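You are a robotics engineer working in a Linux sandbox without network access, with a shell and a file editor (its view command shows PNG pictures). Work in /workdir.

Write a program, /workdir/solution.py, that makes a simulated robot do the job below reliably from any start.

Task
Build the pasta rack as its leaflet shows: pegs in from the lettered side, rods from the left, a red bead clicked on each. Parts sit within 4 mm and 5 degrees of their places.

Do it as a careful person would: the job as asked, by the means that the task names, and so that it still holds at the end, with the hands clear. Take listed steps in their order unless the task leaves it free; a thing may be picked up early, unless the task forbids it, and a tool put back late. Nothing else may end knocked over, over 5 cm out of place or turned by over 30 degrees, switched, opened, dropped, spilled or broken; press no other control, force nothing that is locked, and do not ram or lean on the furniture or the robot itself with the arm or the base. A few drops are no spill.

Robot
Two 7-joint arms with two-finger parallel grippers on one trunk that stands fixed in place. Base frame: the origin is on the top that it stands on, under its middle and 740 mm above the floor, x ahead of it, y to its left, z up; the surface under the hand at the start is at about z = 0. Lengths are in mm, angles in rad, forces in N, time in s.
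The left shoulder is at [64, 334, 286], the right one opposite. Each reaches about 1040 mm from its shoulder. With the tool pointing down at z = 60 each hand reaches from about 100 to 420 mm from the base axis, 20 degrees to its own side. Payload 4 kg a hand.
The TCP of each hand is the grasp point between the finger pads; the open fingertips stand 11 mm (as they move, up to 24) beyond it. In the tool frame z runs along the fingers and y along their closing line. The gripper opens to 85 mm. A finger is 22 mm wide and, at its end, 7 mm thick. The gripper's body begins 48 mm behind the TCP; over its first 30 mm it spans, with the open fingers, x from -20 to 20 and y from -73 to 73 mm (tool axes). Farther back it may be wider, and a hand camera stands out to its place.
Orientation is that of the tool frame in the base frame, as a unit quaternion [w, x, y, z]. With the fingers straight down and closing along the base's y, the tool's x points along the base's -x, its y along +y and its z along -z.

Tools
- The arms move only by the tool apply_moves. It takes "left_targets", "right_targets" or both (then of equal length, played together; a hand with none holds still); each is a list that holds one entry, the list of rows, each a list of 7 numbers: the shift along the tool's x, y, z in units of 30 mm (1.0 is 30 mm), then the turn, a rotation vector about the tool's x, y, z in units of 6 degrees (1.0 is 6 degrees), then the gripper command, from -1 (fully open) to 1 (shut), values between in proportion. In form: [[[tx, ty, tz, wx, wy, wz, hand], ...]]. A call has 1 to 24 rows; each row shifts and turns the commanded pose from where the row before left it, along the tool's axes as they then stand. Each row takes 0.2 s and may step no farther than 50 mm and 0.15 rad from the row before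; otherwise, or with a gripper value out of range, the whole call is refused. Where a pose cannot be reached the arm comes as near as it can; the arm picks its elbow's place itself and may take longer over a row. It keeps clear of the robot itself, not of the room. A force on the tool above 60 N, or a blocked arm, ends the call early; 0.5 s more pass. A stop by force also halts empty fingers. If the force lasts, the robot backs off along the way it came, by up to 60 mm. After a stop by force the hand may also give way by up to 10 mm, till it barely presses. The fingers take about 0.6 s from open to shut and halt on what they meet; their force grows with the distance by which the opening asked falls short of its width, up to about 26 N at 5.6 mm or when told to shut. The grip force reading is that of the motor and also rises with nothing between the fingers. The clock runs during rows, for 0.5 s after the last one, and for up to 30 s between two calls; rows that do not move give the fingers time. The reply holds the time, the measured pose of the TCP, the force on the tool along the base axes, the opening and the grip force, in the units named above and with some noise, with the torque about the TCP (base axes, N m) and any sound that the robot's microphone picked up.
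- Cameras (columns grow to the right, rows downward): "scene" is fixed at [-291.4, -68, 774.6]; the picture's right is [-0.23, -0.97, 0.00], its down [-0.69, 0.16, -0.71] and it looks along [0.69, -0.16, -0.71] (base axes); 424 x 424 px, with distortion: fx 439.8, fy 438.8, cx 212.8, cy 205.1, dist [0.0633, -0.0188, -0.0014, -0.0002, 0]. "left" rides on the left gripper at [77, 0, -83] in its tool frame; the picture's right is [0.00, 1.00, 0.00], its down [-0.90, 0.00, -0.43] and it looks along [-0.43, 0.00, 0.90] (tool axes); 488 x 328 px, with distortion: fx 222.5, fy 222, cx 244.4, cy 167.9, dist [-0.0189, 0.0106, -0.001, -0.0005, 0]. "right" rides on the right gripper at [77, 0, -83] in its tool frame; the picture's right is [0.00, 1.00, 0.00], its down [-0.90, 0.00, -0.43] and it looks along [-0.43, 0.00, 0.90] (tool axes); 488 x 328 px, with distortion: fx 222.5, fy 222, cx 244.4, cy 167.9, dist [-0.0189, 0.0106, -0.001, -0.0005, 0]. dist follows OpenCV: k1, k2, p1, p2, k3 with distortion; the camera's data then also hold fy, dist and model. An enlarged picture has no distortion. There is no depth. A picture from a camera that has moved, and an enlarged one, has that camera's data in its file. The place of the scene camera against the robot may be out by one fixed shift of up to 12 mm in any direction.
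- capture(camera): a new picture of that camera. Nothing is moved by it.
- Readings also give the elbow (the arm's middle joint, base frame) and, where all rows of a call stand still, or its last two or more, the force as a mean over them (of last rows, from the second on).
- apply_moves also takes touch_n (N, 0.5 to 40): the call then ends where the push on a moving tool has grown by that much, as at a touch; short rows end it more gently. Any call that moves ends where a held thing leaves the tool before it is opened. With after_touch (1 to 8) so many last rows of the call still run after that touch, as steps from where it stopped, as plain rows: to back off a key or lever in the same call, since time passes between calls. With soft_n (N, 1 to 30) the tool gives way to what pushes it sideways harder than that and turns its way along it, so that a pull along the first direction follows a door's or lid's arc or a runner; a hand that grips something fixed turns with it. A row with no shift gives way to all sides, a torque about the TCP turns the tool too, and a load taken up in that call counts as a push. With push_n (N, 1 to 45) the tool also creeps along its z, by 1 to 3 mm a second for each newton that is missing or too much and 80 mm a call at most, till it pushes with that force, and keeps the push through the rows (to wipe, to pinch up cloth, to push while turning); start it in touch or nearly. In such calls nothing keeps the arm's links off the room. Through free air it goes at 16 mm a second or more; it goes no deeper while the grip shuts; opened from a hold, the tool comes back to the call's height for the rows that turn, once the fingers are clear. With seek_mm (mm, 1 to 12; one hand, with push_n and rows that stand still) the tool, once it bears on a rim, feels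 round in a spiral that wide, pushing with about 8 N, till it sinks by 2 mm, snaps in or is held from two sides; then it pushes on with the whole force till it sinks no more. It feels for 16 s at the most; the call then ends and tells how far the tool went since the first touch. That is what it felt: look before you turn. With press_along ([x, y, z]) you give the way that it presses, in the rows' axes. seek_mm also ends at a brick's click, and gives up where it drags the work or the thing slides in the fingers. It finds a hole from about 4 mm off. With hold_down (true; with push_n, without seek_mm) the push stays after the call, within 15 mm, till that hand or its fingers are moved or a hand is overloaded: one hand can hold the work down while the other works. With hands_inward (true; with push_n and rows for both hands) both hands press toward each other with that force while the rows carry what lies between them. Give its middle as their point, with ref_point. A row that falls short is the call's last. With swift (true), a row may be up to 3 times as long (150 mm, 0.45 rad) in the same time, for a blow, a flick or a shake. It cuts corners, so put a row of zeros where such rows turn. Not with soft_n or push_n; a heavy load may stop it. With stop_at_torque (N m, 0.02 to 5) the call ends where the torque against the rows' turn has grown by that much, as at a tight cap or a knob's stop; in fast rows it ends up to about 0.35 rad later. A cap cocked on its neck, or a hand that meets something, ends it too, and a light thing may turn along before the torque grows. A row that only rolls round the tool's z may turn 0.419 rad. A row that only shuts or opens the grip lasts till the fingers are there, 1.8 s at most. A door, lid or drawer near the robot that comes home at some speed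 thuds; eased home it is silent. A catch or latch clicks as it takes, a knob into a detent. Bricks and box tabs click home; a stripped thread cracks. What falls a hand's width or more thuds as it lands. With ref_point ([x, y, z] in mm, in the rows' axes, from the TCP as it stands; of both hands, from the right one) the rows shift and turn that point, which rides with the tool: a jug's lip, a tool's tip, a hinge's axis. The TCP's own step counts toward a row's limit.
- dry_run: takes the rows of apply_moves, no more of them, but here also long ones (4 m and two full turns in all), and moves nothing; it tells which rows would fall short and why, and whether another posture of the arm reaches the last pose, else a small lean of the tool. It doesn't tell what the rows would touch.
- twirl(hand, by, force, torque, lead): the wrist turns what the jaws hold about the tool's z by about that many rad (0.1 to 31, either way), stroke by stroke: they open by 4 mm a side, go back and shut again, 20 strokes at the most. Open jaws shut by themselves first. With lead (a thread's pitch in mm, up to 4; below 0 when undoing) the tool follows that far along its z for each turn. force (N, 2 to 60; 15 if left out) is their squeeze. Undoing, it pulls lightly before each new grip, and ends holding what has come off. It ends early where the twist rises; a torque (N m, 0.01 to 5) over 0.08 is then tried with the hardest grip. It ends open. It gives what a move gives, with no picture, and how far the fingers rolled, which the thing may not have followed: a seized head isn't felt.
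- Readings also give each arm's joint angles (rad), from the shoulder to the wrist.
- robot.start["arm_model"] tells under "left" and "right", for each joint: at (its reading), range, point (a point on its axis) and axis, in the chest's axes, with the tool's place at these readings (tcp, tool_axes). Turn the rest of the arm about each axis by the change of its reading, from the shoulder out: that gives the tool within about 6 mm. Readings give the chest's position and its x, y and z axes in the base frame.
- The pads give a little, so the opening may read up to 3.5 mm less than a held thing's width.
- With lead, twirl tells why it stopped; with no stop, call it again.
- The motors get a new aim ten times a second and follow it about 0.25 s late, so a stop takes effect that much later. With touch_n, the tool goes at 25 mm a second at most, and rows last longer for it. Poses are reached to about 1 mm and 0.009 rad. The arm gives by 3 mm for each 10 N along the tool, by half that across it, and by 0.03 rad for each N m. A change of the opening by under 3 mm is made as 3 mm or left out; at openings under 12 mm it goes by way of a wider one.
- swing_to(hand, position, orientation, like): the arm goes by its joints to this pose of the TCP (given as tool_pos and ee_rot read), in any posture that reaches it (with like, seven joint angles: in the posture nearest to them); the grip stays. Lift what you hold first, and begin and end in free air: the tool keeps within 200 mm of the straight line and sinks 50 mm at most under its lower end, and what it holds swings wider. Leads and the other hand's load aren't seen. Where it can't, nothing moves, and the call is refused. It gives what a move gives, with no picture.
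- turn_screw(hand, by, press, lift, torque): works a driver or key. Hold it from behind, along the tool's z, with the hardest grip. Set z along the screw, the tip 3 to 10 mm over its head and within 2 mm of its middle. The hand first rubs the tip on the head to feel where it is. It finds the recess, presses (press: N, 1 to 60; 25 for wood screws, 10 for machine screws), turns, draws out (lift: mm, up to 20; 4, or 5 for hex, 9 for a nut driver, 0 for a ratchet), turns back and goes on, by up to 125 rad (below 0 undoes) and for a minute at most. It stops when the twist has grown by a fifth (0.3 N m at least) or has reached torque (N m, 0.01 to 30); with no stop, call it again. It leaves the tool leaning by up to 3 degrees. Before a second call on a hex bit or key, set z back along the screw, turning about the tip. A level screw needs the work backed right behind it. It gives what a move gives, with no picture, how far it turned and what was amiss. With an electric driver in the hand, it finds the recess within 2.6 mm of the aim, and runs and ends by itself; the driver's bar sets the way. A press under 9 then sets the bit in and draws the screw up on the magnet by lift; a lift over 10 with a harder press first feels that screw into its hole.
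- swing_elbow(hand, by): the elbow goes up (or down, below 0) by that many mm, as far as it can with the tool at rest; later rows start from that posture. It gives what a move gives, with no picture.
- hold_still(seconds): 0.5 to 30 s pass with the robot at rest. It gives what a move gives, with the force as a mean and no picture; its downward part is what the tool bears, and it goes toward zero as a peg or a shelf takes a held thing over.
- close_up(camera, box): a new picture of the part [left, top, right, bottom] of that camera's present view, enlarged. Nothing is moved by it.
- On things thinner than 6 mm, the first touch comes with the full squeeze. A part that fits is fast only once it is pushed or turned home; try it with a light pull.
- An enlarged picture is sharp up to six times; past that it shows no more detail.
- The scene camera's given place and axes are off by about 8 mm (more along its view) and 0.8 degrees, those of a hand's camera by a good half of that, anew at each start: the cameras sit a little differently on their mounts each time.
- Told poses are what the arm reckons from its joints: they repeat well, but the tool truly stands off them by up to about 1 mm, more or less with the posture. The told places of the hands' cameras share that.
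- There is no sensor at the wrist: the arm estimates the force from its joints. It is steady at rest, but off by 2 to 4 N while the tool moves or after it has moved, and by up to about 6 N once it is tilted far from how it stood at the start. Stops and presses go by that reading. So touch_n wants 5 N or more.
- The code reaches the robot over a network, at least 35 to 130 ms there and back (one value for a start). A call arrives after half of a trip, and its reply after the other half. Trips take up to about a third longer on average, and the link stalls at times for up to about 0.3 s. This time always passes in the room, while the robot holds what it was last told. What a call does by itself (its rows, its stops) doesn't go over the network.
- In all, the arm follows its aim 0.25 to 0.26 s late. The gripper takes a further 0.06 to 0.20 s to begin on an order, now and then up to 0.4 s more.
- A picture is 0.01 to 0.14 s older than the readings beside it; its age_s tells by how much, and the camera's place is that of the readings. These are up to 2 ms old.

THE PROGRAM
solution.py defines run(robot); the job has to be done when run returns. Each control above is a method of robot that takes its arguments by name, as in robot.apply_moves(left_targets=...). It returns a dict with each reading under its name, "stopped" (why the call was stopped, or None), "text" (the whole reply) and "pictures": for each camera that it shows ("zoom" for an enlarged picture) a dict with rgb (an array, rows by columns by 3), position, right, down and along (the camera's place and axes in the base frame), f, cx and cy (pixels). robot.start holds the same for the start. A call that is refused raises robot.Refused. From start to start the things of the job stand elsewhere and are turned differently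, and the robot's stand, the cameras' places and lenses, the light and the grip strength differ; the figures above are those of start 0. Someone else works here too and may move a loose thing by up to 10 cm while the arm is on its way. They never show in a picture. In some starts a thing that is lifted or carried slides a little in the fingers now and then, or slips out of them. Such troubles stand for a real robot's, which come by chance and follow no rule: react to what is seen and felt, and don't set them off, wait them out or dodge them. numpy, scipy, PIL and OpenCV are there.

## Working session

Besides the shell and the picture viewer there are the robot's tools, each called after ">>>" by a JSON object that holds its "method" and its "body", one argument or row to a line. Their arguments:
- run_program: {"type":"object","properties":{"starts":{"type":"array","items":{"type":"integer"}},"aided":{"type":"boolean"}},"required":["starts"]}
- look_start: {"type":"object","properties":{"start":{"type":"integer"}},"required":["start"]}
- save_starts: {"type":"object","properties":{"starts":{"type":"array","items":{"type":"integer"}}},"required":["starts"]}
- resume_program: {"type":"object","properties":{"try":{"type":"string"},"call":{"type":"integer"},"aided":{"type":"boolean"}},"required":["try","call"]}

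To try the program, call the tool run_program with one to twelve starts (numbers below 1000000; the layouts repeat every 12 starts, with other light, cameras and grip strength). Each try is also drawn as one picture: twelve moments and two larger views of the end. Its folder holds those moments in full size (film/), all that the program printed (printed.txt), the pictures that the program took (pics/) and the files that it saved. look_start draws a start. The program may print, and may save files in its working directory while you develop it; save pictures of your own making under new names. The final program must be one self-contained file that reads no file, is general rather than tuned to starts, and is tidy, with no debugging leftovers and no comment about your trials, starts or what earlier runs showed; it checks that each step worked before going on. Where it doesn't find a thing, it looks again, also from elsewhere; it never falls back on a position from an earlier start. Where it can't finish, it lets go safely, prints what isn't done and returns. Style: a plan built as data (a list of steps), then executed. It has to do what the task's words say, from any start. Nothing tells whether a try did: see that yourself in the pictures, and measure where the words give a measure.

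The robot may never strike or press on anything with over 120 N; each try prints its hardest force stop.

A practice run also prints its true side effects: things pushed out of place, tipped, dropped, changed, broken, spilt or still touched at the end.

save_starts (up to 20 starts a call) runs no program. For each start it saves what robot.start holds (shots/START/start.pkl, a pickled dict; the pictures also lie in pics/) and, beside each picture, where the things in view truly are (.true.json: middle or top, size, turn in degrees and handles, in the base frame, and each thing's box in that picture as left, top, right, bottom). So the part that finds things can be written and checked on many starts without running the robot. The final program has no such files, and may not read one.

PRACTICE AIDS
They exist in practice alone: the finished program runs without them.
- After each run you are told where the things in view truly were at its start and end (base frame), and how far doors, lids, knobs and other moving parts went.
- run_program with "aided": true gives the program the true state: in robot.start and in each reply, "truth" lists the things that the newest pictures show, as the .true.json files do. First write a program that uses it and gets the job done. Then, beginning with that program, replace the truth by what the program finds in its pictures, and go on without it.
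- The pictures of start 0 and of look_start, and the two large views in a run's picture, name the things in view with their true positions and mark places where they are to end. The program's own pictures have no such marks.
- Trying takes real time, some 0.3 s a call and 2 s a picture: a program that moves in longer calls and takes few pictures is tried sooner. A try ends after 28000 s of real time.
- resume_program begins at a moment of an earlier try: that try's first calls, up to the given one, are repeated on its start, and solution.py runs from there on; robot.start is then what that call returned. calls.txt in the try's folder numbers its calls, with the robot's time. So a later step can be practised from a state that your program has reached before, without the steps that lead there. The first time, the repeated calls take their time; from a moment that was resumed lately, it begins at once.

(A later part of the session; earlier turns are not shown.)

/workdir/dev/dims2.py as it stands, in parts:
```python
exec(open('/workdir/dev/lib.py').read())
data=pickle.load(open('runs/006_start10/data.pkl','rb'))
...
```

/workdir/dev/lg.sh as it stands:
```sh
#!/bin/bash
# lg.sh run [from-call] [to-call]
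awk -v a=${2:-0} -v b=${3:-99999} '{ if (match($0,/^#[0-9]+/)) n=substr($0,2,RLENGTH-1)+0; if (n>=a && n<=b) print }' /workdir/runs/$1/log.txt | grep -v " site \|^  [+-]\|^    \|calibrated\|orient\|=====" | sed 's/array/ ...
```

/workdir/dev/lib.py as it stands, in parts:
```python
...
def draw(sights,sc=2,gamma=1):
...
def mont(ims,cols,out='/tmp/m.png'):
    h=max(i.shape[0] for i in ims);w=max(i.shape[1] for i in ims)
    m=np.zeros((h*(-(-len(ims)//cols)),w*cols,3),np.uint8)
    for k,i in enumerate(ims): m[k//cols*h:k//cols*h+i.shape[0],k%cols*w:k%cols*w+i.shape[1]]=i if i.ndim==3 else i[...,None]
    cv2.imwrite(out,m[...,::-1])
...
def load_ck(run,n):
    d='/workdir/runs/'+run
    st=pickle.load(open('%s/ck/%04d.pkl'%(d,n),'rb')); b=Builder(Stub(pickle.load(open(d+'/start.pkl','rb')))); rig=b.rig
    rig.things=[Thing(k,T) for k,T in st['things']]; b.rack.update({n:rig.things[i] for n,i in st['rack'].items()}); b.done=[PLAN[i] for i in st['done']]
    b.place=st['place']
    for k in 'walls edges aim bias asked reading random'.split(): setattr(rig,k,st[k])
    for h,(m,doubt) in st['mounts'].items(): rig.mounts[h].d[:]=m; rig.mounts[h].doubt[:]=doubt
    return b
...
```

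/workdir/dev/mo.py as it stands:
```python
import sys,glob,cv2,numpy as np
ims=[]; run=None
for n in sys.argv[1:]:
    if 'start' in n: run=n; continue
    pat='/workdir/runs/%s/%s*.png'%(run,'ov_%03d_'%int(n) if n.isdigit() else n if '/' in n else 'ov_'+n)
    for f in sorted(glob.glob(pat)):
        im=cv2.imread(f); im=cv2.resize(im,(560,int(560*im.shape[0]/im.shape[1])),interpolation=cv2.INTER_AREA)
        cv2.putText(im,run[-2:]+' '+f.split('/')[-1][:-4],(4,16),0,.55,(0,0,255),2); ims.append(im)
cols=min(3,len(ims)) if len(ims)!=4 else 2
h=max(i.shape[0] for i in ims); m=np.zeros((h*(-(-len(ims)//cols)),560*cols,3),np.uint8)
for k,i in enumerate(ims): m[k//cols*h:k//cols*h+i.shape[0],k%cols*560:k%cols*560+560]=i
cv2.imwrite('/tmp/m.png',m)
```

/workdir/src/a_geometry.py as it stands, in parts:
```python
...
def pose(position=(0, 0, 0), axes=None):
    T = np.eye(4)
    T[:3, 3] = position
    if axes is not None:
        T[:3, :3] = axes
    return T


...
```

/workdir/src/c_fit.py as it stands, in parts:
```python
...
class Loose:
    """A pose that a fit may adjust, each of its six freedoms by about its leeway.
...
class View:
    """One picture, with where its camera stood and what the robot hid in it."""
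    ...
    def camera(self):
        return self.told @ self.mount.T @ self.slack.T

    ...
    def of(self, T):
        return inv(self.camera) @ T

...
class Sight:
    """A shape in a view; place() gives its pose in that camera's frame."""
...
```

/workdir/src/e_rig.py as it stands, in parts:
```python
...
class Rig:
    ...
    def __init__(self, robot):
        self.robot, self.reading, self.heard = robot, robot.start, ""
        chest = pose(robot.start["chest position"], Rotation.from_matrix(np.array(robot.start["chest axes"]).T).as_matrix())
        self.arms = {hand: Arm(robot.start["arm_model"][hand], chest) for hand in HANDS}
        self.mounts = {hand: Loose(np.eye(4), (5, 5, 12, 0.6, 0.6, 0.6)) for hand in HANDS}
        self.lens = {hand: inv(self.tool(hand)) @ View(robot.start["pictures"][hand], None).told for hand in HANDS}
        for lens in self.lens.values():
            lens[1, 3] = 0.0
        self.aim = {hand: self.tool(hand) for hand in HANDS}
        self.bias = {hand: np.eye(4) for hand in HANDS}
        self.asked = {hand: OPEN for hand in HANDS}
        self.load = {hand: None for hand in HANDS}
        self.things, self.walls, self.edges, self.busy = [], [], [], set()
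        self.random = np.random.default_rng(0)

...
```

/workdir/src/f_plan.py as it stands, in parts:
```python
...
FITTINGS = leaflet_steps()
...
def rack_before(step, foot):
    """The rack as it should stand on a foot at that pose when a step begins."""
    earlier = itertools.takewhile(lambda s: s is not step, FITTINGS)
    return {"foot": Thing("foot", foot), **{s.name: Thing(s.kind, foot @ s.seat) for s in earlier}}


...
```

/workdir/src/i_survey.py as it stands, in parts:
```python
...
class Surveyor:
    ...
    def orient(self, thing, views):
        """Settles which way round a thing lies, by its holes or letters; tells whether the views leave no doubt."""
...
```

```bash
cd /workdir; sed -n '1,215p' src/d_arms.py
```

```text
# ------------------------------------------------------------------ the arms' kinematics and bulk

WRIST = 309.5
LIMIT_MARGIN = 0.12
TRUNK = np.array([(0, 0, 25, 55), (-75, 0, 80, 40), (-35, 0, 75, 35), (0, 0, 65, 45), (35, 0, 78, 30), (62, 0, 78, 30)]
                 + [(20 - 0.22 * z, 0, z, 24 + 0.02 * z) for z in range(110, 1300, 40)], float)
BEHIND_TRUNK = np.array([(-130 - 0.22 * z, 0, z, 150) for z in range(0, 1300, 160)], float)
BERTH, SHOULDER_EASE = 55.0, 5.0


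def hand_balls(opening):
    """Balls (x, y, z, radius) in the tool's frame that fill the hand."""
    tip, pad = tip_reach(opening), opening / 2
    outer = np.array([0, 53.5 + 0.11 * opening, -64 - 0.22 * opening])
    knuckle, root = np.array([0, pad + 26, tip - 53]), np.array([0, 13, -78])
    finger = [(x, pad + 3.5, tip - 3.5, 3.8) for x in (-7.5, 0, 7.5)]
    finger += [(x, pad + 6.5, tip - z, 7.2) for x in (-4.5, 4.5) for z in (12, 22, 32)]
    finger += [(*(knuckle + (outer - knuckle) * s), 10.5) for s in (0, 0.25, 0.5, 0.75, 1)]
    finger += [(*(np.array([x, pad + 7.5, tip - 43]) * (1 - s) + s * (root + x * X)), 8)
               for x in (-9, 9) for s in (0, 0.25, 0.5)]
    finger += [(0, pad + 16, tip - 49, 10), (0, 22, -72, 23), (64, 33, -151, 24), (-40, 12, -100, 23)]
    finger = np.array(finger, float)
    body = [(0, 0, -68, 23), (0, 0, -122, 48), (83, 0, -96, 25), (55, 0, -112, 15), (64, 0, -151, 22)]
    body += [(0, 0, z, 48) for z in (-165, -200, -235, -270)]
    return np.vstack([finger, finger * (1, -1, 1, 1), body])


def spin(axis, angles):
    K = np.cross(np.eye(3), axis)
    return np.eye(3) + np.sin(angles)[:, None, None] * K + (1 - np.cos(angles))[:, None, None] * (K @ K)


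class Arm:
    """One arm's kinematics, for many postures at once."""

    def __init__(self, model, chest):
        self.at = np.array(model["at"])
        self.low, self.high = np.array(model["range"]).T
        self.axis = unit(np.array(model["axis"]) @ chest[:3, :3].T)
        self.point = carry(chest, model["point"])
        axes = Rotation.from_matrix(np.array(model["tool_axes"]).T).as_matrix()
        self.home = chest @ pose(model["tcp"], axes)
        self.shoulder = np.r_[self.point[0, :2], self.point[1, 2]]
        self.upper, self.fore = (np.linalg.norm(self.point[k + 2] - self.point[k]) for k in (1, 3))
        turns, _ = self.links(np.zeros((1, 7)))
        upright = np.array([turns[k][0] @ self.axis[k] for k in range(7)])
        self.sense = np.sign([upright[k, 1 if k % 2 else 2] for k in range(7)])
        self.upright = self.tool(np.zeros((1, 7)))[0, :3, :3]
        self.column = np.array([(*self.shoulder[:2], z, 52) for z in range(20, 240, 35)] + [(*self.shoulder, 70)])

    def links(self, q):
        R, t, turns, shifts = np.eye(3)[None], np.zeros((1, 3)), [], []
        for k in range(7):
            step = spin(self.axis[k], q[:, k] - self.at[k])
            t = t + (R @ (self.point[k] - step @ self.point[k])[..., None])[..., 0]
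            R = R @ step
            turns.append(R)
            shifts.append(t)
        return turns, shifts

    def tool(self, q, links=None):
        turns, shifts = links or self.links(q)
        T = np.tile(np.eye(4), (len(q), 1, 1))
        T[:, :3, :3], T[:, :3, 3] = turns[6], shifts[6]
        return T @ self.home

    def solve(self, T, q, rounds=6):
        """The postures nearest to q that put the tool at T, and which of them truly do."""
        for k in range(rounds + 1):
            turns, shifts = links = self.links(q)
            now = self.tool(q, links)
            error = np.hstack([(T[:3, 3] - now[:, :3, 3]) / 300,
                               0.5 * np.cross(now[:, :3, :3], T[:3, :3], axis=-2).sum(-1)])
            if k == rounds or np.abs(error).max() < 3e-4:
                break
            axes = np.stack([R @ a for R, a in zip(turns, self.axis)], 1)
            points = np.stack([R @ p + t for R, t, p in zip(turns, shifts, self.point)], 1)
            J = np.concatenate([np.cross(axes, now[:, None, :3, 3] - points) / 300, axes], 2)
            pull = np.linalg.solve(J.transpose(0, 2, 1) @ J + 1e-3 * np.eye(6), error[..., None])
            q = q + np.clip((J @ pull)[..., 0], -0.3, 0.3)
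        return q, (np.abs(error).max(1) < 3e-3) & (self.room(q) > 0)

    def room(self, q):
        """How far the postures stay from the joints' limits, beyond a margin."""
        return np.minimum(q - self.low, self.high - q).min(-1) - LIMIT_MARGIN

    def stretch(self, T):
        """How awkward the wrist's distance from the shoulder is: 0 at best, 1 at the limits."""
        span = np.linalg.norm(T[..., :3, 3] - WRIST * T[..., :3, 2] - self.shoulder, axis=-1)
        least = np.sqrt(self.upper ** 2 + self.fore ** 2 + 2 * self.upper * self.fore * np.cos(self.high[3] - LIMIT_MARGIN))
        most = self.upper + self.fore - 12
        return ((2 * span - least - most) / (most - least)) ** 4

    def postures(self, T, swivels=(0, -20, 20, -40, 40, -65, 65)):
        """Postures for a tool pose, with the elbow swung by these angles from its highest place."""
        reach = T[:3, 3] - WRIST * T[:3, 2] - self.shoulder
        span = np.linalg.norm(reach)
        if not abs(self.upper - self.fore) + 20 < span < self.upper + self.fore - 12:
            return np.zeros((0, 7))
        axes = facing(X, reach, Z + 1e-3 * X)[:3, :3]
        ahead = (self.upper ** 2 - self.fore ** 2 + span ** 2) / (2 * span)
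        swivel, shoulder, wrist = np.array(list(itertools.product(np.radians(swivels), (1, -1), (1, -1)))).T
        elbow = ahead * axes[:, 2] + np.sqrt(self.upper ** 2 - ahead ** 2) * (
            np.cos(swivel)[:, None] * axes[:, 0] + np.sin(swivel)[:, None] * axes[:, 1])
        R, angles = np.eye(3)[None], []
        for way, sign in ((elbow, shoulder), (reach - elbow, 1), (T[:3, :3] @ self.upright.T[:, 2], wrist)):
            local = (R.transpose(0, 2, 1) @ unit(way)[..., None])[..., 0]
            angles += [np.arctan2(sign * local[:, 1], sign * local[:, 0]), sign * np.arccos(np.clip(local[:, 2], -1, 1))]
            R = R @ spin(Z, angles[-2]) @ spin(Y, angles[-1])
        rest = R.transpose(0, 2, 1) @ T[:3, :3] @ self.upright.T
        q = np.column_stack(angles + [np.arctan2(rest[:, 1, 0], rest[:, 0, 0])]) * self.sense
        q, good = self.solve(T, q[self.room(q) > -0.1]) if (self.room(q) > -0.1).any() else (q, np.zeros(len(q), bool))
        return q[good]

    def balls(self, q, tool_balls):
        """Centres and radii of the balls that fill the arm's links and what its tool bears."""
        turns, shifts = links = self.links(q)
        shoulder, elbow, wrist = (turns[k] @ self.point[k] + shifts[k] for k in (1, 3, 5))
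        limbs = [shoulder + (elbow - shoulder) * s for s in np.linspace(0.15, 1, 7)]
        limbs += [elbow + (wrist - elbow) * s for s in np.linspace(0.2, 1, 6)]
        T = self.tool(q, links)
        borne = tool_balls[:, :3] @ T[:, :3, :3].transpose(0, 2, 1) + T[:, None, :3, 3]
        radii = np.r_[62, 56, 54, 54, 56, 62, 72, 60, 52, 48, 48, 50, 58, tool_balls[:, 3]]
        return np.concatenate([np.stack(limbs, 1), borne], 1), radii


LIMB_BALLS = 13


def box_gaps(box, centres, radii):
    """How far each ball stays from a placed box."""
    beyond = np.abs(carry(box[0], centres)) - box[1]
    return np.linalg.norm(np.maximum(beyond, 0), axis=-1) + np.minimum(beyond.max(-1), 0) - radii


def ball_gaps(centres, radii, balls):
    """How far each ball stays from the nearest of some others."""
    square = (centres ** 2).sum(-1)[..., None] - 2 * centres @ balls[:, :3].T + (balls[:, :3] ** 2).sum(-1)
    return (np.sqrt(np.maximum(square, 0)) - balls[:, 3]).min(-1, initial=np.inf) - radii


class Space:
    """The room that one arm has among boxes, walls and other balls.

    Its tool bears the hand's balls and the load's; the load may touch the boxes called mates.
    """

    def __init__(self, arm, hand, load, boxes, mates, walls, others):
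        self.arm, self.tool_balls, self.walls, self.others = arm, np.vstack([hand, load]), walls, others
        self.bare = LIMB_BALLS + len(hand)
        self.boxes = [(box, np.inf) for box in boxes] + [(box, self.bare) for box in mates]
        self.top = max((box[2][1][2] for box, _ in self.boxes), default=0)

    def surroundings(self, centres, radii, first=0):
        """For each set of balls, its least distance from the table, the walls and the boxes."""
        padded = radii + np.where(radii > 40, 10, 0)
        gaps = centres[..., 2] - radii + np.where(np.arange(len(radii)) + first < self.bare, 0.5, 6)
        for normal, offset in self.walls:
            gaps = np.minimum(gaps, offset - centres @ normal - padded)
        rows, columns = np.nonzero(centres[..., 2] - padded < self.top + 30)
        near, size, least = centres[rows, columns], padded[columns], gaps[rows, columns]
        if len(near):
            reach = size[:, None] + 30
            lowest, highest = near - reach, near + reach
            bottom, top = lowest.min(0), highest.max(0)
            for box, limit in self.boxes:
                low, high = box[2]
                if (top > low).all() and (bottom < high).all():
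                    close = np.nonzero(((highest > low) & (lowest < high)).all(1) & (columns + first < limit))[0]
                    least[close] = np.minimum(least[close], box_gaps(box, near[close], size[close]))
            gaps[rows, columns] = least
        return gaps.min(1)

    def tool_clearance(self, poses):
        """The clearance of the hand and its load alone, at each of the tool's poses."""
        poses = np.array(poses)
        centres = self.tool_balls[:, :3] @ poses[:, :3, :3].transpose(0, 2, 1) + poses[:, None, :3, 3]
        return self.surroundings(centres, self.tool_balls[:, 3], LIMB_BALLS)

    def gaps(self, q):
        """For each posture, its distance from the things and from its own arm, and that from the rest of the robot."""
        centres, radii = self.arm.balls(q, self.tool_balls)
        own = np.linalg.norm(centres[:, LIMB_BALLS:, None] - centres[:, None, :8], axis=-1) - radii[:8]
        near = np.min([self.surroundings(centres, radii), (own.min(2) - radii[LIMB_BALLS:]).min(1),
                       ball_gaps(centres[:, 8:], radii[8:], self.arm.column).min(1) - 8], 0)
        others = ball_gaps(centres, radii, self.others) - 14
        others[:, :2] *= SHOULDER_EASE
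        return np.column_stack([near, others.min(1)])

    def clearance(self, q):
        return np.minimum(self.gaps(q).min(1), 30)

    def hop(self, start, goal, longest):
        """The next posture on the way to goal: a swing may not dip far, and must be short near the rest of the robot."""
        for count in range(int(np.abs(goal - start).max() / longest) + 1, 50):
            q = np.linspace(start, start + (goal - start) / count, 9)
            tool, limbs = self.arm.tool(q)[:, 2, 3], self.arm.balls(q, NO_BALLS)[0][:, 6:, 2].min(1)
            ends = min(tool[0], tool[-1])
            roomy = np.abs(q[-1] - start).max() < 0.12 or self.gaps(q)[:, 1].min() > BERTH - 10
            if roomy and tool.min() > ends - 25 and limbs.min() > min(ends + 5, limbs[0] - 30):
                break
        return goal if count == 1 else q[-1]

    def follow(self, poses, starts=None):
        """Postures along straight moves through the poses: (postures, step, joint), and a cost for each."""
        path = [poses[0]]
        for a, b in zip(poses, poses[1:]):
            far, angle = apart(a, b)
            count = int(max(far / 25, angle / 8)) + 1
            path += [glide(a, b, (k + 1) / count) for k in range(count)]
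        q = self.arm.postures(poses[0]) if starts is None else starts
        trail, least = q[:, None][:, :0], np.full(len(q), np.inf)
        for T in path:
```

```bash
cd /workdir; grep -a "orient\|^  [+-] post" runs/037_start13/log.txt | sed 's/array//g' | head; python dev/mo.py 037_start13 $(ls runs/037_start13 | grep "ov_\(19\|20\|21\|24\)._.*post" | cut -c4-6 | uniq | head -5) 310
```

```text
#93 orient foot [([0.42, 0.43, 0.34, 0.46, 0.56, 0.55]), ([0.07, 0.14, 0.05, 0.05, 0.06])]
  + post mid [ 463.4 -157.     9. ] yaw 83.9 mark 1.78 score 0.90 sup 0.92 0.82
  + post mid [ 594.1 -193.     9. ] yaw 117.4 mark 1.61 score 0.86 sup 0.79 0.71
#93 orient post [([], dtype=float64), ([], dtype=float64)]
#99 orient post [([], dtype=float64), ([], dtype=float64)]
#105 orient post [([], dtype=float64), ([], dtype=float64)]
#115 orient post [([], dtype=float64), ([], dtype=float64)]
#115 orient bar [([0.6 , 0.71, 0.65]), ([0.25, 0.1 , 0.16])]
#115 orient bar [([0.77, 0.54]), ([0.17, 0.25])]
#115 orient post [([], dtype=float64), ([0.57, 0.42, 0.48])]
```

View /tmp/m.png

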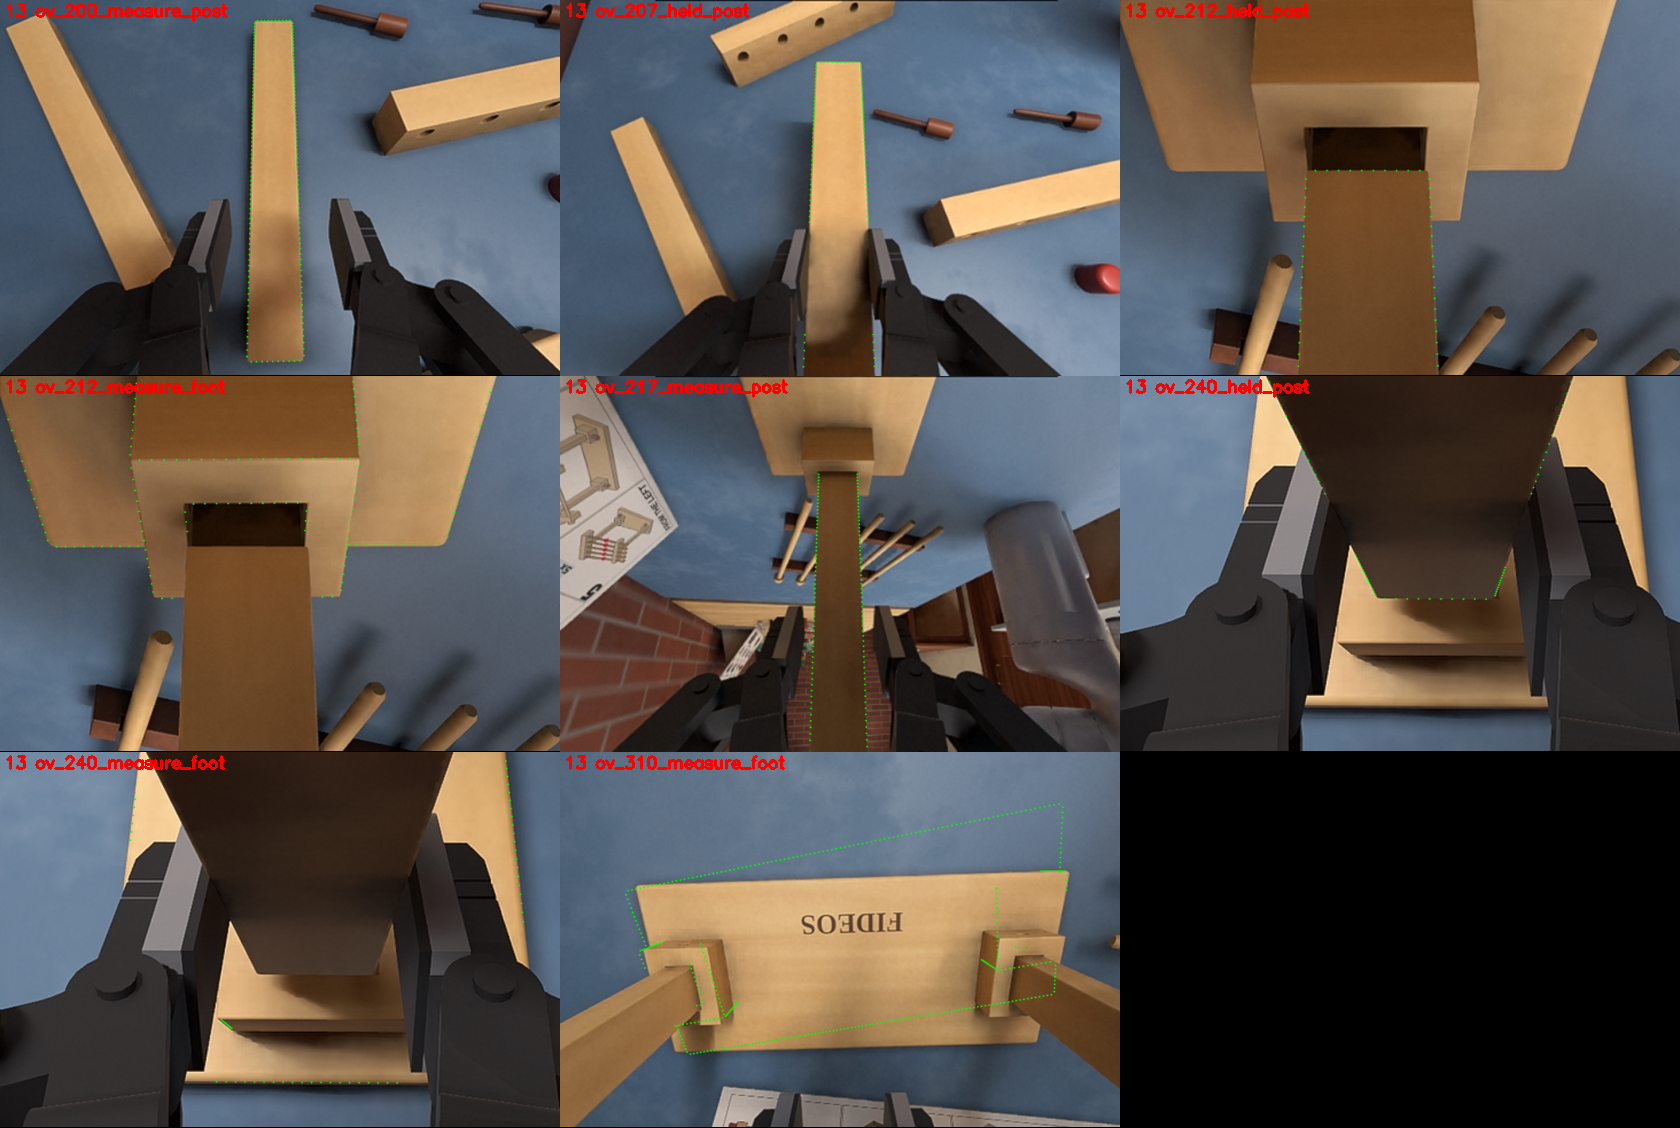

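```bash
cd /workdir; ls runs/037_start13/pics | grep "^\(09[3-9]\|10.\|11[0-5]\).*png"; python dev/mo.py 037_start13 $(ls runs/037_start13/pics | grep "^\(09[4-9]\|10.\|11[0-5]\).*png" | sed 's/.png//; s/^/pics\//' | head -3); grep -a -c "orient.*\[\], dtype=float64), array(\[\]" runs/037_start*/log.txt | tr '\n' ' '; python - <<'EOF'
import pickle,numpy as np,glob
import sys
exec(open('/workdir/dev/lib.py').read())
ims=[]
for s in range(12,24):
    run='037_start%d'%s
    n=sorted(int(f[-8:-4]) for f in glob.glob('/workdir/runs/%s/ck/*'%run))
    for k in n:
        b=load_ck(run,k)
        if 'foot' in b.rack: break
    rig=b.rig; pic=rig.robot.start['pictures']['scene']; v=View(pic,Loose(pose(),np.zeros(6)))
    rack=rack_before(FITTINGS[-1],b.rack['foot'].T)
    im=draw([Sight(v,t.shape,lambda t=t:v.of(t.T)) for t in rack.values()],1)
    cv2.putText(im,str(s)+str(v.camera[:3,3].round()),(4,16),0,.5,(255,0,0),2); ims.append(im)
mont(ims,4,'/tmp/m2.png')
EOF
```

```text
093_zoom.png
099_zoom.png
105_zoom.png
110_zoom.png
runs/037_start12/log.txt:2 runs/037_start13/log.txt:4 runs/037_start14/log.txt:3 runs/037_start15/log.txt:4 runs/037_start16/log.txt:4 runs/037_start17/log.txt:3 runs/037_start18/log.txt:5 runs/037_start19/log.txt:3 runs/037_start20/log.txt:4 runs/037_start21/log.txt:3 runs/037_start22/log.txt:4 runs/037_start23/log.txt:4 
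```

View /tmp/m.png

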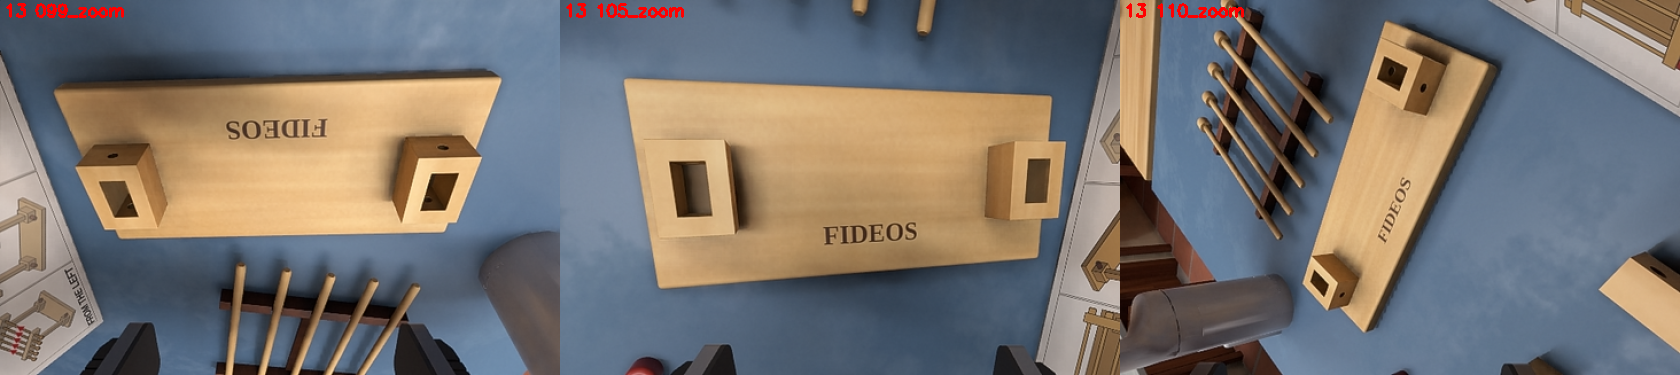

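View /tmp/m2.png

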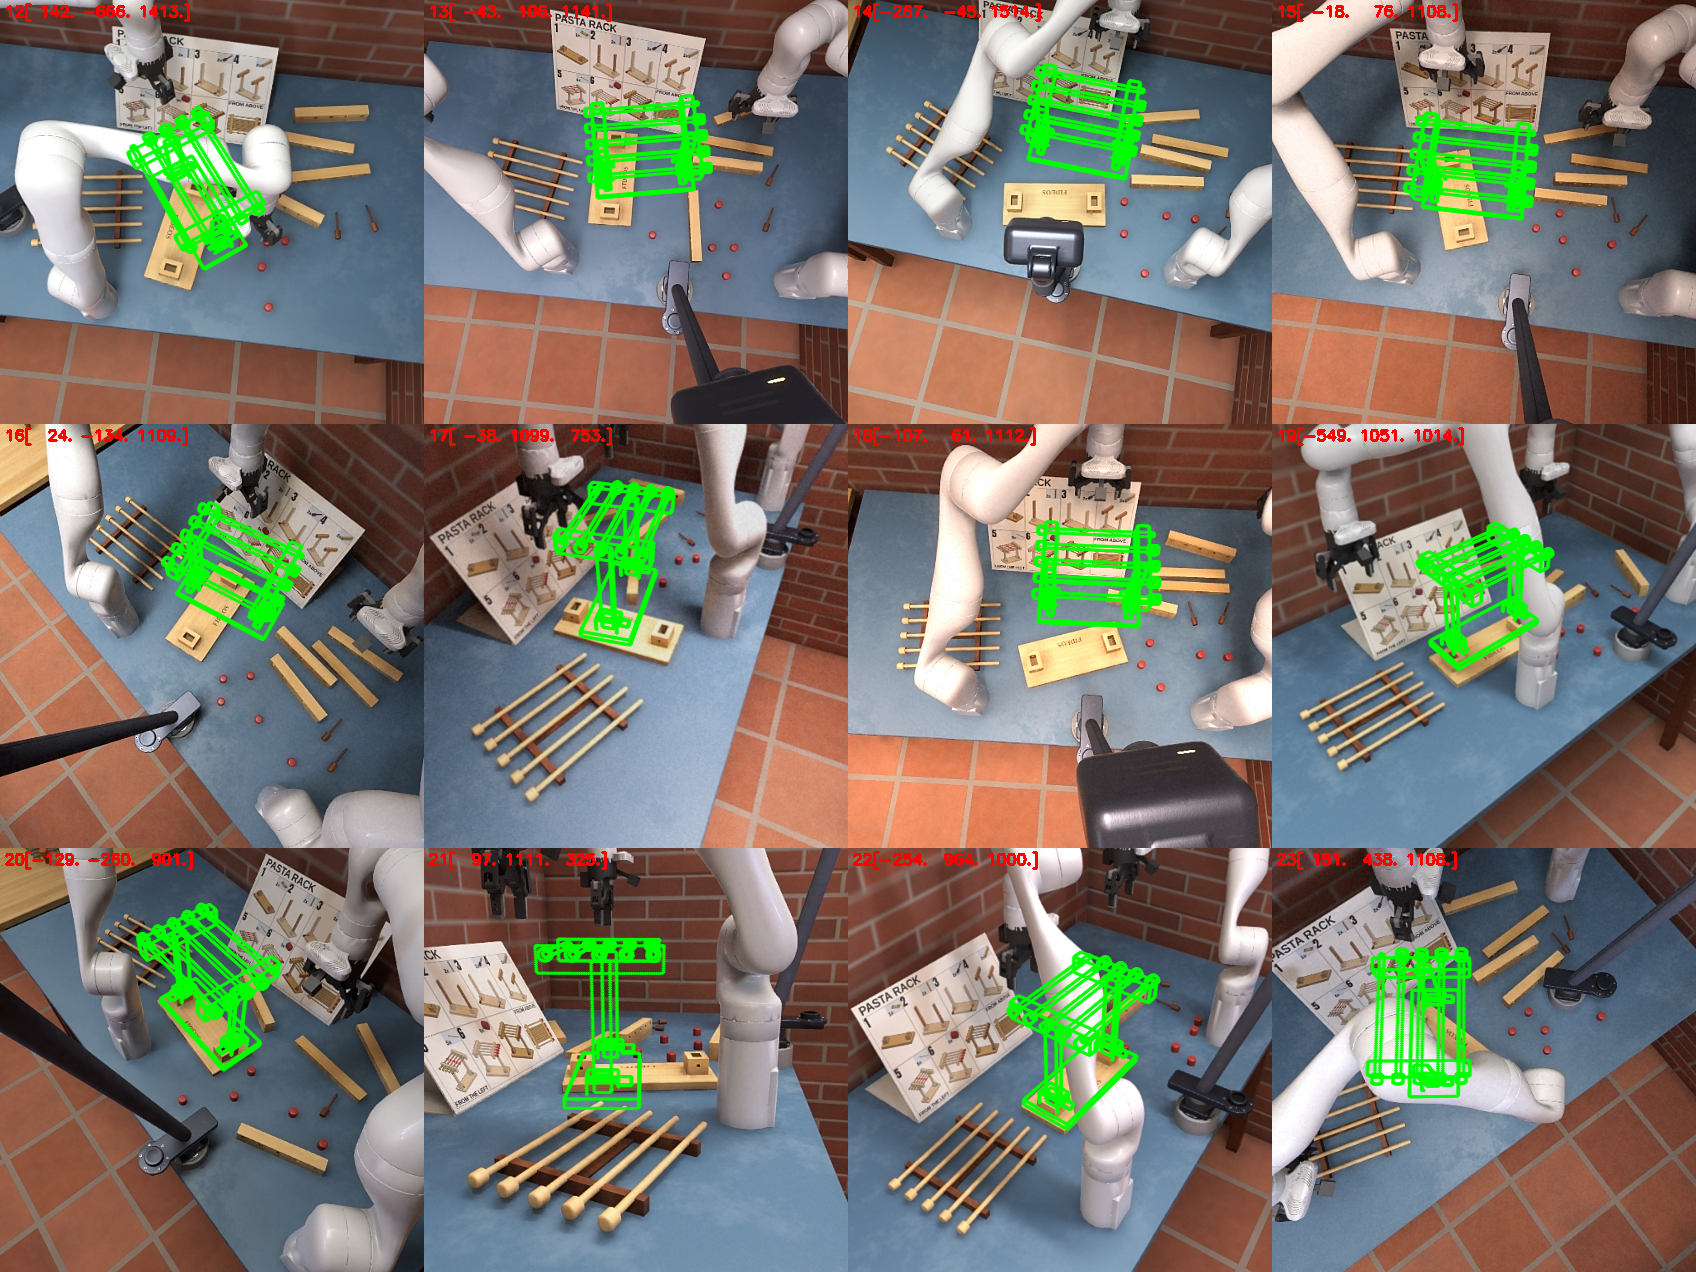

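```bash
cd /workdir; grep -n "close_up\|capture" runs/037_start13/calls.txt | head -32 | awk '{printf "%s ", $1}'; echo; ls runs/037_start13/pics | grep png | head -100 | tail -60| tr '\n' ' '; grep -a -A4 "orient post" runs/037_start1[58]/log.txt | grep -a "orient post" | sed 's/array//g; s/, dtype=float64//g; s/runs.037_start//'
```

```text
8:8 11:11 18:18 22:22 25:25 32:32 35:35 39:39 46:46 49:49 53:53 57:57 63:63 68:68 73:73 78:78 83:83 87:87 93:93 99:99 105:105 115:115 122:122 123:123 129:129 131:131 136:136 141:141 142:142 148:148 151:151 156:156 
172_left.png 178_left.png 182_left.png 187_zoom.png 191_zoom.png 192_left.png 199_zoom.png 201_left.png 207_zoom.png 210_zoom.png 216_zoom.png 222_zoom.png 227_zoom.png 235_zoom.png 236_left.png 242_left.png 248_zoom.png 253_left.png 258_zoom.png 259_right.png 266_zoom.png 278_zoom.png 284_zoom.png 291_zoom.png 292_left.png 298_zoom.png 305_left.png 306_zoom.png 308_zoom.png 309_zoom.png 312_zoom.png 314_zoom.png 327_left.png 334_left.png 340_zoom.png 346_right.png 349_right.png 353_zoom.png 360_zoom.png 366_zoom.png 367_zoom.png 370_zoom.png 374_zoom.png 381_zoom.png 382_zoom.png 385_zoom.png 391_zoom.png 395_zoom.png 396_zoom.png 400_zoom.png 404_zoom.png 409_zoom.png 410_zoom.png 413_zoom.png 420_zoom.png 424_zoom.png 425_zoom.png 428_zoom.png 432_zoom.png 437_zoom.png 15/log.txt:#73 orient post [([]), ([])]
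15/log.txt:#77 orient post [([]), ([])]
15/log.txt:#81 orient post [([0.36]), ([0.83])]
15/log.txt:#81 orient post [([0.17]), ([])]
18/log.txt:#87 orient post [([]), ([])]
18/log.txt:#95 orient post [([0.17]), ([0.63])]
18/log.txt:#95 orient post [([]), ([])]
18/log.txt:#99 orient post [([]), ([])]
18/log.txt:#103 orient post [([0.15, 0.19]), ([0.55, 0.59])]
```

```bash
cd /workdir; ls runs/037_start13/pics | grep png | sed -n '20,32p' | tr '\n' ' '; python dev/mo.py 037_start13 $(ls runs/037_start13/pics | grep png | sed -n '23,25p' | sed 's/.png//; s/^/pics\//')
```

```text
105_zoom.png 110_zoom.png 117_zoom.png 124_zoom.png 131_zoom.png 142_zoom.png 150_zoom.png 151_right.png 158_right.png 160_right.png 165_zoom.png 171_zoom.png 172_left.png 
```

View /tmp/m.png

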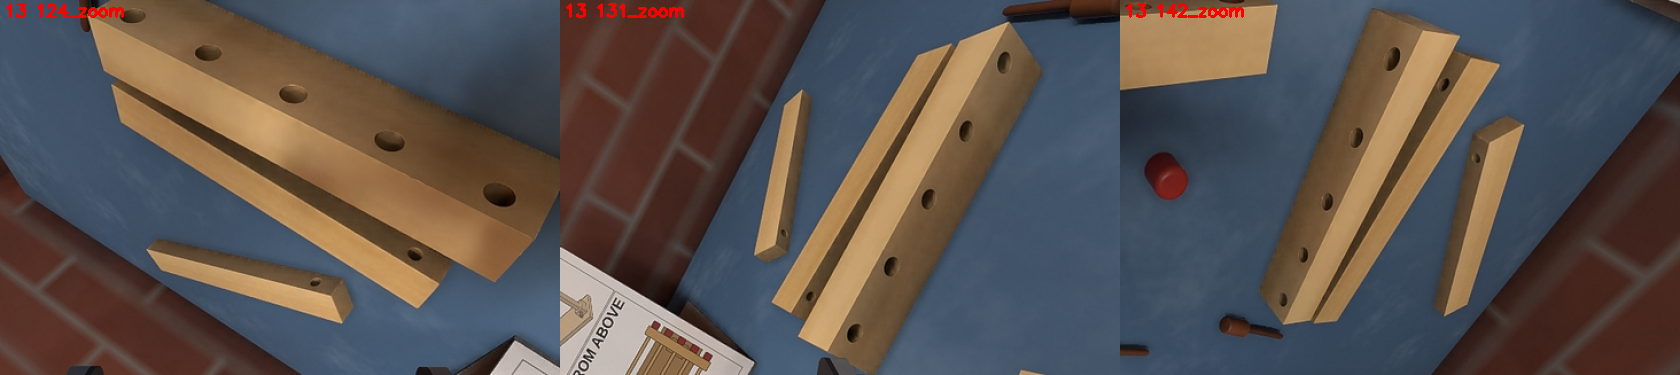

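```bash
cd /workdir; for s in 12 13 14 15 16 17 18 22; do awk -v s=$s '/something unknown/ {f=1; print s, prev; next} f&&/STEP|TROUBLE/ {f=0} f&&/gone|^  [+-]/ {print "      ",$0} {prev=$0}' runs/037_start$s/log.txt | sed 's/array//g; s/np.float64//g; s/  */ /g' | cut -c1-90; done; W=140 dev/lg.sh 037_start22 925 985 | grep -v "other\|ground" | head -50
```

```text
12 #347 ground (32, ([ 678., -567., 8.]))
 #361 gone peg (([ 858.64, -254.13, 8. ]), Fit(support=(0.0026105389868442356), weakest=(0
 + peg mid [ 681.3 -563.9 8. ] yaw 50.0 mark 1.81 score 0.77 sup 0.95 0.93
13 #286 ground (40, ([ 486., -364., 8.]))
14 #341 ground (14, ([ 429., -259., 8.]))
 - bar mid [ 500.6 -663.8 21.5] yaw 91.4 mark 1.05 score 0.75 sup 0.37 0.23
 - bar mid [ -23.6 -535.2 21.5] yaw 0.1 mark 0.86 score 0.64 sup 0.22 0.21
 - bar mid [ 388. -261.7 21.5] yaw 177.4 mark 1.01 score 0.29 sup 0.76 0.68
 + bar mid [ 388.6 -261.8 21.5] yaw 177.4 mark 1.32 score 0.52 sup 0.84 0.75
14 #590 ground (14, ([ 93., -377., 8.]))
 + bead mid [ 211.6 -267.4 10.5] yaw 0.0 mark 1.65 score 0.76 sup 0.92 0.86
15 #260 ground (17, ([ 356., -188., 8.]))
 + bar mid [ 323.1 -125.2 21.5] yaw -0.4 mark 1.68 score 0.92 sup 0.84 0.69
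15 #393 ground (14, ([ 419., -162., 8.]))
 + bar mid [ 385.1 -180.6 21.5] yaw 3.7 mark 1.75 score 0.94 sup 0.81 0.79
 - bar mid [ 466.8 -569.6 21.5] yaw 90.6 mark 1.13 score 0.81 sup 0.32 0.31
 - bar mid [ 597.6 -578.3 21.5] yaw 89.7 mark 0.91 score 0.61 sup 0.36 0.25
16 #122 ground (23, ([ 350., -208., 8.]))
 + post mid [ 442.4 -208.4 9. ] yaw 89.5 mark 1.75 score 0.93 sup 0.83 0.79
16 #171 ground (22, ([ 415., -147., 8.]))
 + post mid [ 528.3 -207.3 9. ] yaw 100.8 mark 1.72 score 0.86 sup 0.89 0.82
17 #188 ground (51, ([ 61., -23., 8.]))
18 #269 ground (153, ([ 316., -501., 8.]))
 #278 gone bar (([ 464.64, -541.73, 21.5 ]), Fit(support=(0.5181905401907317), weakest=(0.
 + bar mid [ 382.4 -523.6 21.5] yaw 78.5 mark 1.74 score 0.94 sup 0.81 0.80
 + peg mid [ 611.4 -307.4 8. ] yaw 74.7 mark 1.77 score 0.67 sup 1.00 1.00
18 #305 ground (37, ([ 346., -390., 8.]))
 #320 gone peg (([ 611.4, -307.4, 8. ]), Fit(support=(0.0), weakest=(0.01861632435810171),
 + peg mid [ 365.5 -398.9 8. ] yaw -22.9 mark 1.59 score 0.56 sup 0.94 0.92
22 #126 ground (14, ([ 388., -304., 8.]))
 + post mid [ 458.7 -287.8 9. ] yaw 91.5 mark 1.92 score 0.94 sup 0.98 0.98
22 #774 ground (35, ([ 93., -375., 8.]))
 + bead mid [ 142.3 -352.1 10.5] yaw 0.0 mark 1.60 score 0.92 sup 0.71 0.65
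#926 set 11.2 of 16.3 t=1444.2 pos [ 377. -115.6 272.7] F [ 1.1 -1.5 2.6] open 21.6 27.6 | TOUCH8 | []
#928 measure bar sup 0.94 0.85 n 235 [-1.51 1.15 -0.46 -0.04 0.22 0.61] 
#928 held bead sup 1.00 1.00 n 22 [-0.52 0.05 -0.28 -0. 0.01 0. ] 
#931 set 9.9 of 17.5 t=1450.7 pos [ 377.2 -113. 274.2] F [ 2.8 -1.6 1.5] open 21.6 28.0 | TOUCH10 | []
#932 press 9.7 t=1451.7 pos [ 377.6 -112.9 274.1] F [ 2.2 -4.1 1.9] open 21.6 27.9 
#933 press 9.6 t=1452.7 pos [ 377.6 -112.7 273.8] F [ 2.2 -7.4 2.1] open 21.6 27.6 
#934 press 9.4 t=1453.7 pos [ 378. -112.5 273.4] F [ 1.4 -9.7 2.1] open 21.6 27.8 
#935 press 10.1 t=1454.7 pos [ 378.1 -113.2 274. ] F [ 1.6 -12.9 1.7] open 21.6 28.7 
#936 press 9.3 t=1455.7 pos [ 378.4 -112.5 273.5] F [ 1.2 -16.6 1.7] open 21.6 27.8 
#937 press 7.2 t=1456.7 pos [ 379.8 -110.5 275.4] F [ 3. -14.7 3.8] open 21.6 28.2 
#938 press 2.3 t=1457.7 pos [ 378.9 -105.6 275.1] F [ 4. -8.2 3.8] open 21.6 28.0 
#939 press 1.1 t=1458.7 pos [ 379.7 -104.4 274.6] F [ 2.6 -12.1 3.4] open 21.6 27.7 
#940 press -0.3 t=1459.7 pos [ 379.8 -103. 275.1] F [ 2.1 -14.9 3.5] open 21.6 27.9 
#941 press -1.3 t=1460.7 pos [ 380.5 -102. 274.7] F [ 1.5 -17.9 2.9] open 21.6 27.4 
#942 press -2.3 t=1461.7 pos [ 380.8 -101. 274.7] F [ 1.1 -20.3 3.3] open 21.6 28.2 
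#943 press -4.3 t=1462.7 pos [381. -99. 274.7] F [ 1.2 -21.2 3.6] open 21.6 27.7 
#944 press -5.7 t=1463.7 pos [381.6 -97.6 274.7] F [ 1.5 -24.1 3.6] open 21.6 28.4 
#945 press -6.7 t=1464.7 pos [381.7 -96.6 274.4] F [ 1.5 -24.9 3.7] open 21.6 27.4 
#946 eased -3.4 t=1465.9 pos [379.1 -99.8 275. ] F [ 3.3 -5.6 3. ] open 21.6 27.6 
#948 measure bar sup 0.97 0.89 n 231 [-0.39 0.73 -0.37 -0.09 0.52 -0.07] 
#949 held bead sup 0.77 0.68 n 67 [ -0.11 0.15 -16.58 -0.02 0.02 0.03] WIDE
#953 set 8.3 of 15.3 t=1475.8 pos [ 373.6 -102.6 259. ] F [ 3.3 -0.8 3.1] open 21.6 27.8 | TOUCH10 | []
#954 press 8.4 t=1476.8 pos [ 373.1 -102.7 259.3] F [ 3. -2.9 2.8] open 21.6 27.6 
#955 press 8.1 t=1477.8 pos [ 373.4 -102.4 259.1] F [ 2.8 -5.8 3.2] open 21.6 27.5 
#956 press 7.8 t=1478.8 pos [ 373.7 -102.1 258.8] F [ 1.8 -9.4 3.8] open 21.6 27.8 
#957 press 8.2 t=1479.8 pos [ 374.1 -102.6 259. ] F [ 1.6 -11.9 3.4] open 21.6 27.3 
#958 press 2.3 t=1480.8 pos [372.7 -96.6 259. ] F [ 1.6 -4.4 1.4] open 21.6 27.8 
#959 press 1.5 t=1481.8 pos [373.1 -95.8 259.1] F [ 1.5 -5.8 0.3] open 21.6 28.1 
#960 press 0.1 t=1482.8 pos [374.1 -94.4 258.9] F [ 0.6 -9.6 1.4] open 21.6 27.8 
#961 press -0.9 t=1483.8 pos [374.6 -93.5 259.3] F [ 1. -12. 1.5] open 21.6 27.6 
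#962 press -3.8 t=1484.9 pos [375.9 -90.7 259.6] F [ 2.8 -13.3 1.7] open 21.6 27.8 
#963 press -5.0 t=1485.9 pos [376.2 -89.5 259.3] F [ 3.4 -14.6 1.4] open 21.6 27.6 
#964 press -6.6 t=1486.9 pos [376.9 -87.9 259.3] F [ 2.9 -17.2 3.7] open 21.6 27.7 
#965 press -8.0 t=1487.9 pos [377.7 -86.6 259.3] F [ 3.1 -19.4 3.7] open 21.6 27.8 
#966 press -9.9 t=1488.9 pos [378.1 -84.7 260. ] F [ 3.2 -22.1 4.5] open 21.6 27.3 
#967 eased -6.9 t=1490.1 pos [375.9 -87.5 259.4] F [ 5.5 -3.9 1.4] open 21.6 28.0 
#969 measure bar sup 0.85 0.68 n 266 [-5.27 8.97 -0.47 0.22 -0.01 2.88] WIDE
#969 held bead sup 0.75 0.71 n 22 [-0.83 -0.02 -0.55 -0.01 0.07 0. ] 
#971 set 26.3 of 24.5 t=1496.0 pos [ 381.5 -111. 261.5] F [2.9 0.7 1.8] open 21.6 27.9 | TOUCH5 | []
#973 measure bar sup 0.84 0.61 n 279 [-4.8 10.64 -0.46 -0.08 0.02 3.02] WIDE
#973 held bead sup 0.86 0.79 n 22 [-0.76 -0.01 -0.51 -0. 0.06 -0. ] 
#978 set 24.0 of 24.1 t=1503.3 pos [ 385.7 -109. 260.8] F [2.5 1.1 3. ] open 21.6 27.8 | TOUCH5 | []
#979 TROUBLE bead 5 does not click home
#985 put t=1518.0 pos [ 248.4 -267.4 26.1] F [ 2.6 -1.4 4.7] open 21.6 27.6 
```

```bash
cd /workdir; for r in 037_start22 035_start7; do W=200 dev/lg.sh $r | grep -a "set \|press\|eased\|STEP bead\|seated bead\|fetch bead" | awk '/STEP/{printf "\n%s: ",$3 $4} /fetch/{printf "%s %s | ",$5,$6} / set /{printf "set %s/%s ",$3,$5} /press/{s=$0; sub(/.*F \[/,"",s); split(s,a," "); printf "%s(%d)%s ",$3,a[2],(/snap/?"SNAP":"")} /eased/{printf "eased %s; ",$3} /seated/{s=$0; sub(/.*True, \(/,"",s); printf "%s", s}' | cut -c1-330; done; python dev/mo.py 037_start22 928_measure 948 949
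```

```text
bead1: ('right', 38, | set 4.0/16.1 3.7(-11) 3.7(-14) 2.2(-15) 1.7(-17) -0.5(-20)SNAP eased -0.4; [-0.87, 1.69, 2.8 , 0.17, 0.04, -0. ]), ([-1.78, 0.37, 1.67, -0.67, -0.01, -0. ]))
bead2: ('right', 38, | set 5.6/16.6 5.4(-6) 5.5(-9) 4.7(-13) 4.2(-16)SNAP eased 3.8; [-0.84, 0.4 , -0.01, -0. , 0.05, -0. ]), ([-0.24, -0.31, -1.67, -0.22, 0.27, -0. ]))
bead3: ('right', 47, | [-6.27, 1.68, 2.79, 0.13, 0.14, -0. ]), ([-5.91, 1.15, 0.45, 0.23, 0.31, -0. ]))[-5.17, 1. , 1.36, 0.09, 0.15, -0. ]), ([-4.93, 0.48, -0.27, 0.18, 0.3 , -0. ]))
bead3: ('right', 47, | set 13.3/13.0 set 3.2/14.1 3.0(-7) 2.4(-9) 2.1(-12) 1.3(-13)SNAP eased 1.1; [-2.24, 1.1 , 1.02, 0.16, 0.01, 0. ]), ([-2.83, 0.47, 1.94, -0.42, -0.07, 0. ]))
bead4: ('right', 38, | set 2.6/13.0 2.6(-7) 2.0(-8)SNAP eased 1.9; [-2.4 , 0.8 , 0.42, -0.02, 0.04, 0. ]), ([-3.41, 0.78, 2.42, -1.41, -0.16, 0. ]))
bead5: ('right', 47, | set 11.2/13.9 set 11.2/16.3 set 9.9/17.5 9.7(-4) 9.6(-7) 9.4(-9) 10.1(-12) 9.3(-16) 7.2(-14) 2.3(-8) 1.1(-12) -0.3(-14) -1.3(-17) -2.3(-20) -4.3(-21) -5.7(-24) -6.7(-24) eased -3.4; set 8.3/15.3 8.4(-2) 8.1(-5) 7.8(-9) 8.2(-11) 2.3(-4) 1.5(-5) 0.1(-9) -0.9(-12) -3.8(-13) -5.0(-14) -6.6(-17) -8.0(-19) -9.9(
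bead5: ('right', 27, | set 6.5/20.2 6.6(-2) 6.2(-6) 6.0(-9) 6.4(-11) 6.8(-15) 6.0(-18) 5.1(-18)SNAP eased 4.5; [-3. , 2.22, 3.25, -0. , 0.03, -0. ]), ([-4.06, 2.06, -0.16, -0.47, -0.19, -0. ]))#1082 seated bead 1 (False, ([ 0.17, 1.92, 2.11, -0.36, -0.09, -0. ]), ([-0.11, 1.6 , 0.11, -0.35, 0.02, -0. ]))[-4.98, 3.88, 1.51, 0.05,

bead1: ('right', 27, | set 2.7/12.9 2.6(-7) 2.3(-10) 2.1(-13) 1.9(-15)SNAP eased 2.0; [-0.93, 0.09, 0.22, 0. , 0. , -0. ]), ([-1.44, -1.05, 2.32, 1.06, -0.03, -0. ]))
bead2: [ 0.18, -0. , 0.01, -0. , -0.01, 0. ]), ([-0.17, 0.34, 0.86, -0.02, -0.08, 0. ]))
bead2: ('right', 15, | set 2.5/13.1 2.2(-6) 2.6(-10) 1.7(-13) 1.2(-15)SNAP eased 1.4; [-1.43, 0.21, 0.17, 0.01, -0.13, -0. ]), ([-1.47, -0.05, 2.12, -0.08, -0.01, -0. ]))
bead3: ('right', 15, | set 2.9/14.5 2.6(-7) 3.0(-9) 2.5(-13) 2.5(-15) 2.1(-17)SNAP eased 2.4; [-1.77, 1.42, 1.31, -0.01, -0.18, -0. ]), ([-1.39, 1.48, 2.07, -0.21, 0.08, -0. ]))
bead4: [-0.43, -0.46, 0.71, 0.08, -0.36, 0. ]), ([-0.48, -0.33, 0.28, 0.02, -0.52, 0. ]))[-2.72, 3.05, 0.23, 0.02, -0.07, -0. ]), ([-2.74, 3.19, -0.11, -0.04, -0.23, 0. ]))[-1.4 , 1.55, 1.69, -0.04, -0.15, -0. ]), ([-1.4 , 1.69, 1.45, -0.1 , -0.32, -0. ]))
bead4: ('right', 27, | set 3.5/14.1 3.3(-7) 3.3(-9) 2.8(-11)SNAP eased 2.8; [-2.14, 1.13, 0.71, 0.02, -0.03, -0. ]), ([-2.93, 0.71, 1.61, -0.15, -0.19, -0. ]))
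bead5: ('right', 0, | set 3.7/14.8 3.4(-6) 2.9(-9) 3.1(-12) 3.3(-14) 2.3(-16)SNAP eased 2.7; [-0.99, 0.76, 0.39, -0.05, -0.07, -0. ]), ([-1.03, 0.67, 0.58, -0.35, 0.01, -0. ]))[-2.44, -0.96, -0.01, 0. , -0.01, 0. ]), ([-2.53, -1.32, 0.49, -0.02, 0. , 0. ]))[-0.3 , -0.66, -1.8 , 0.17, -0.07, 0. ]), ([-0.33, -1.02, -1.1 , 0.15, -0
```

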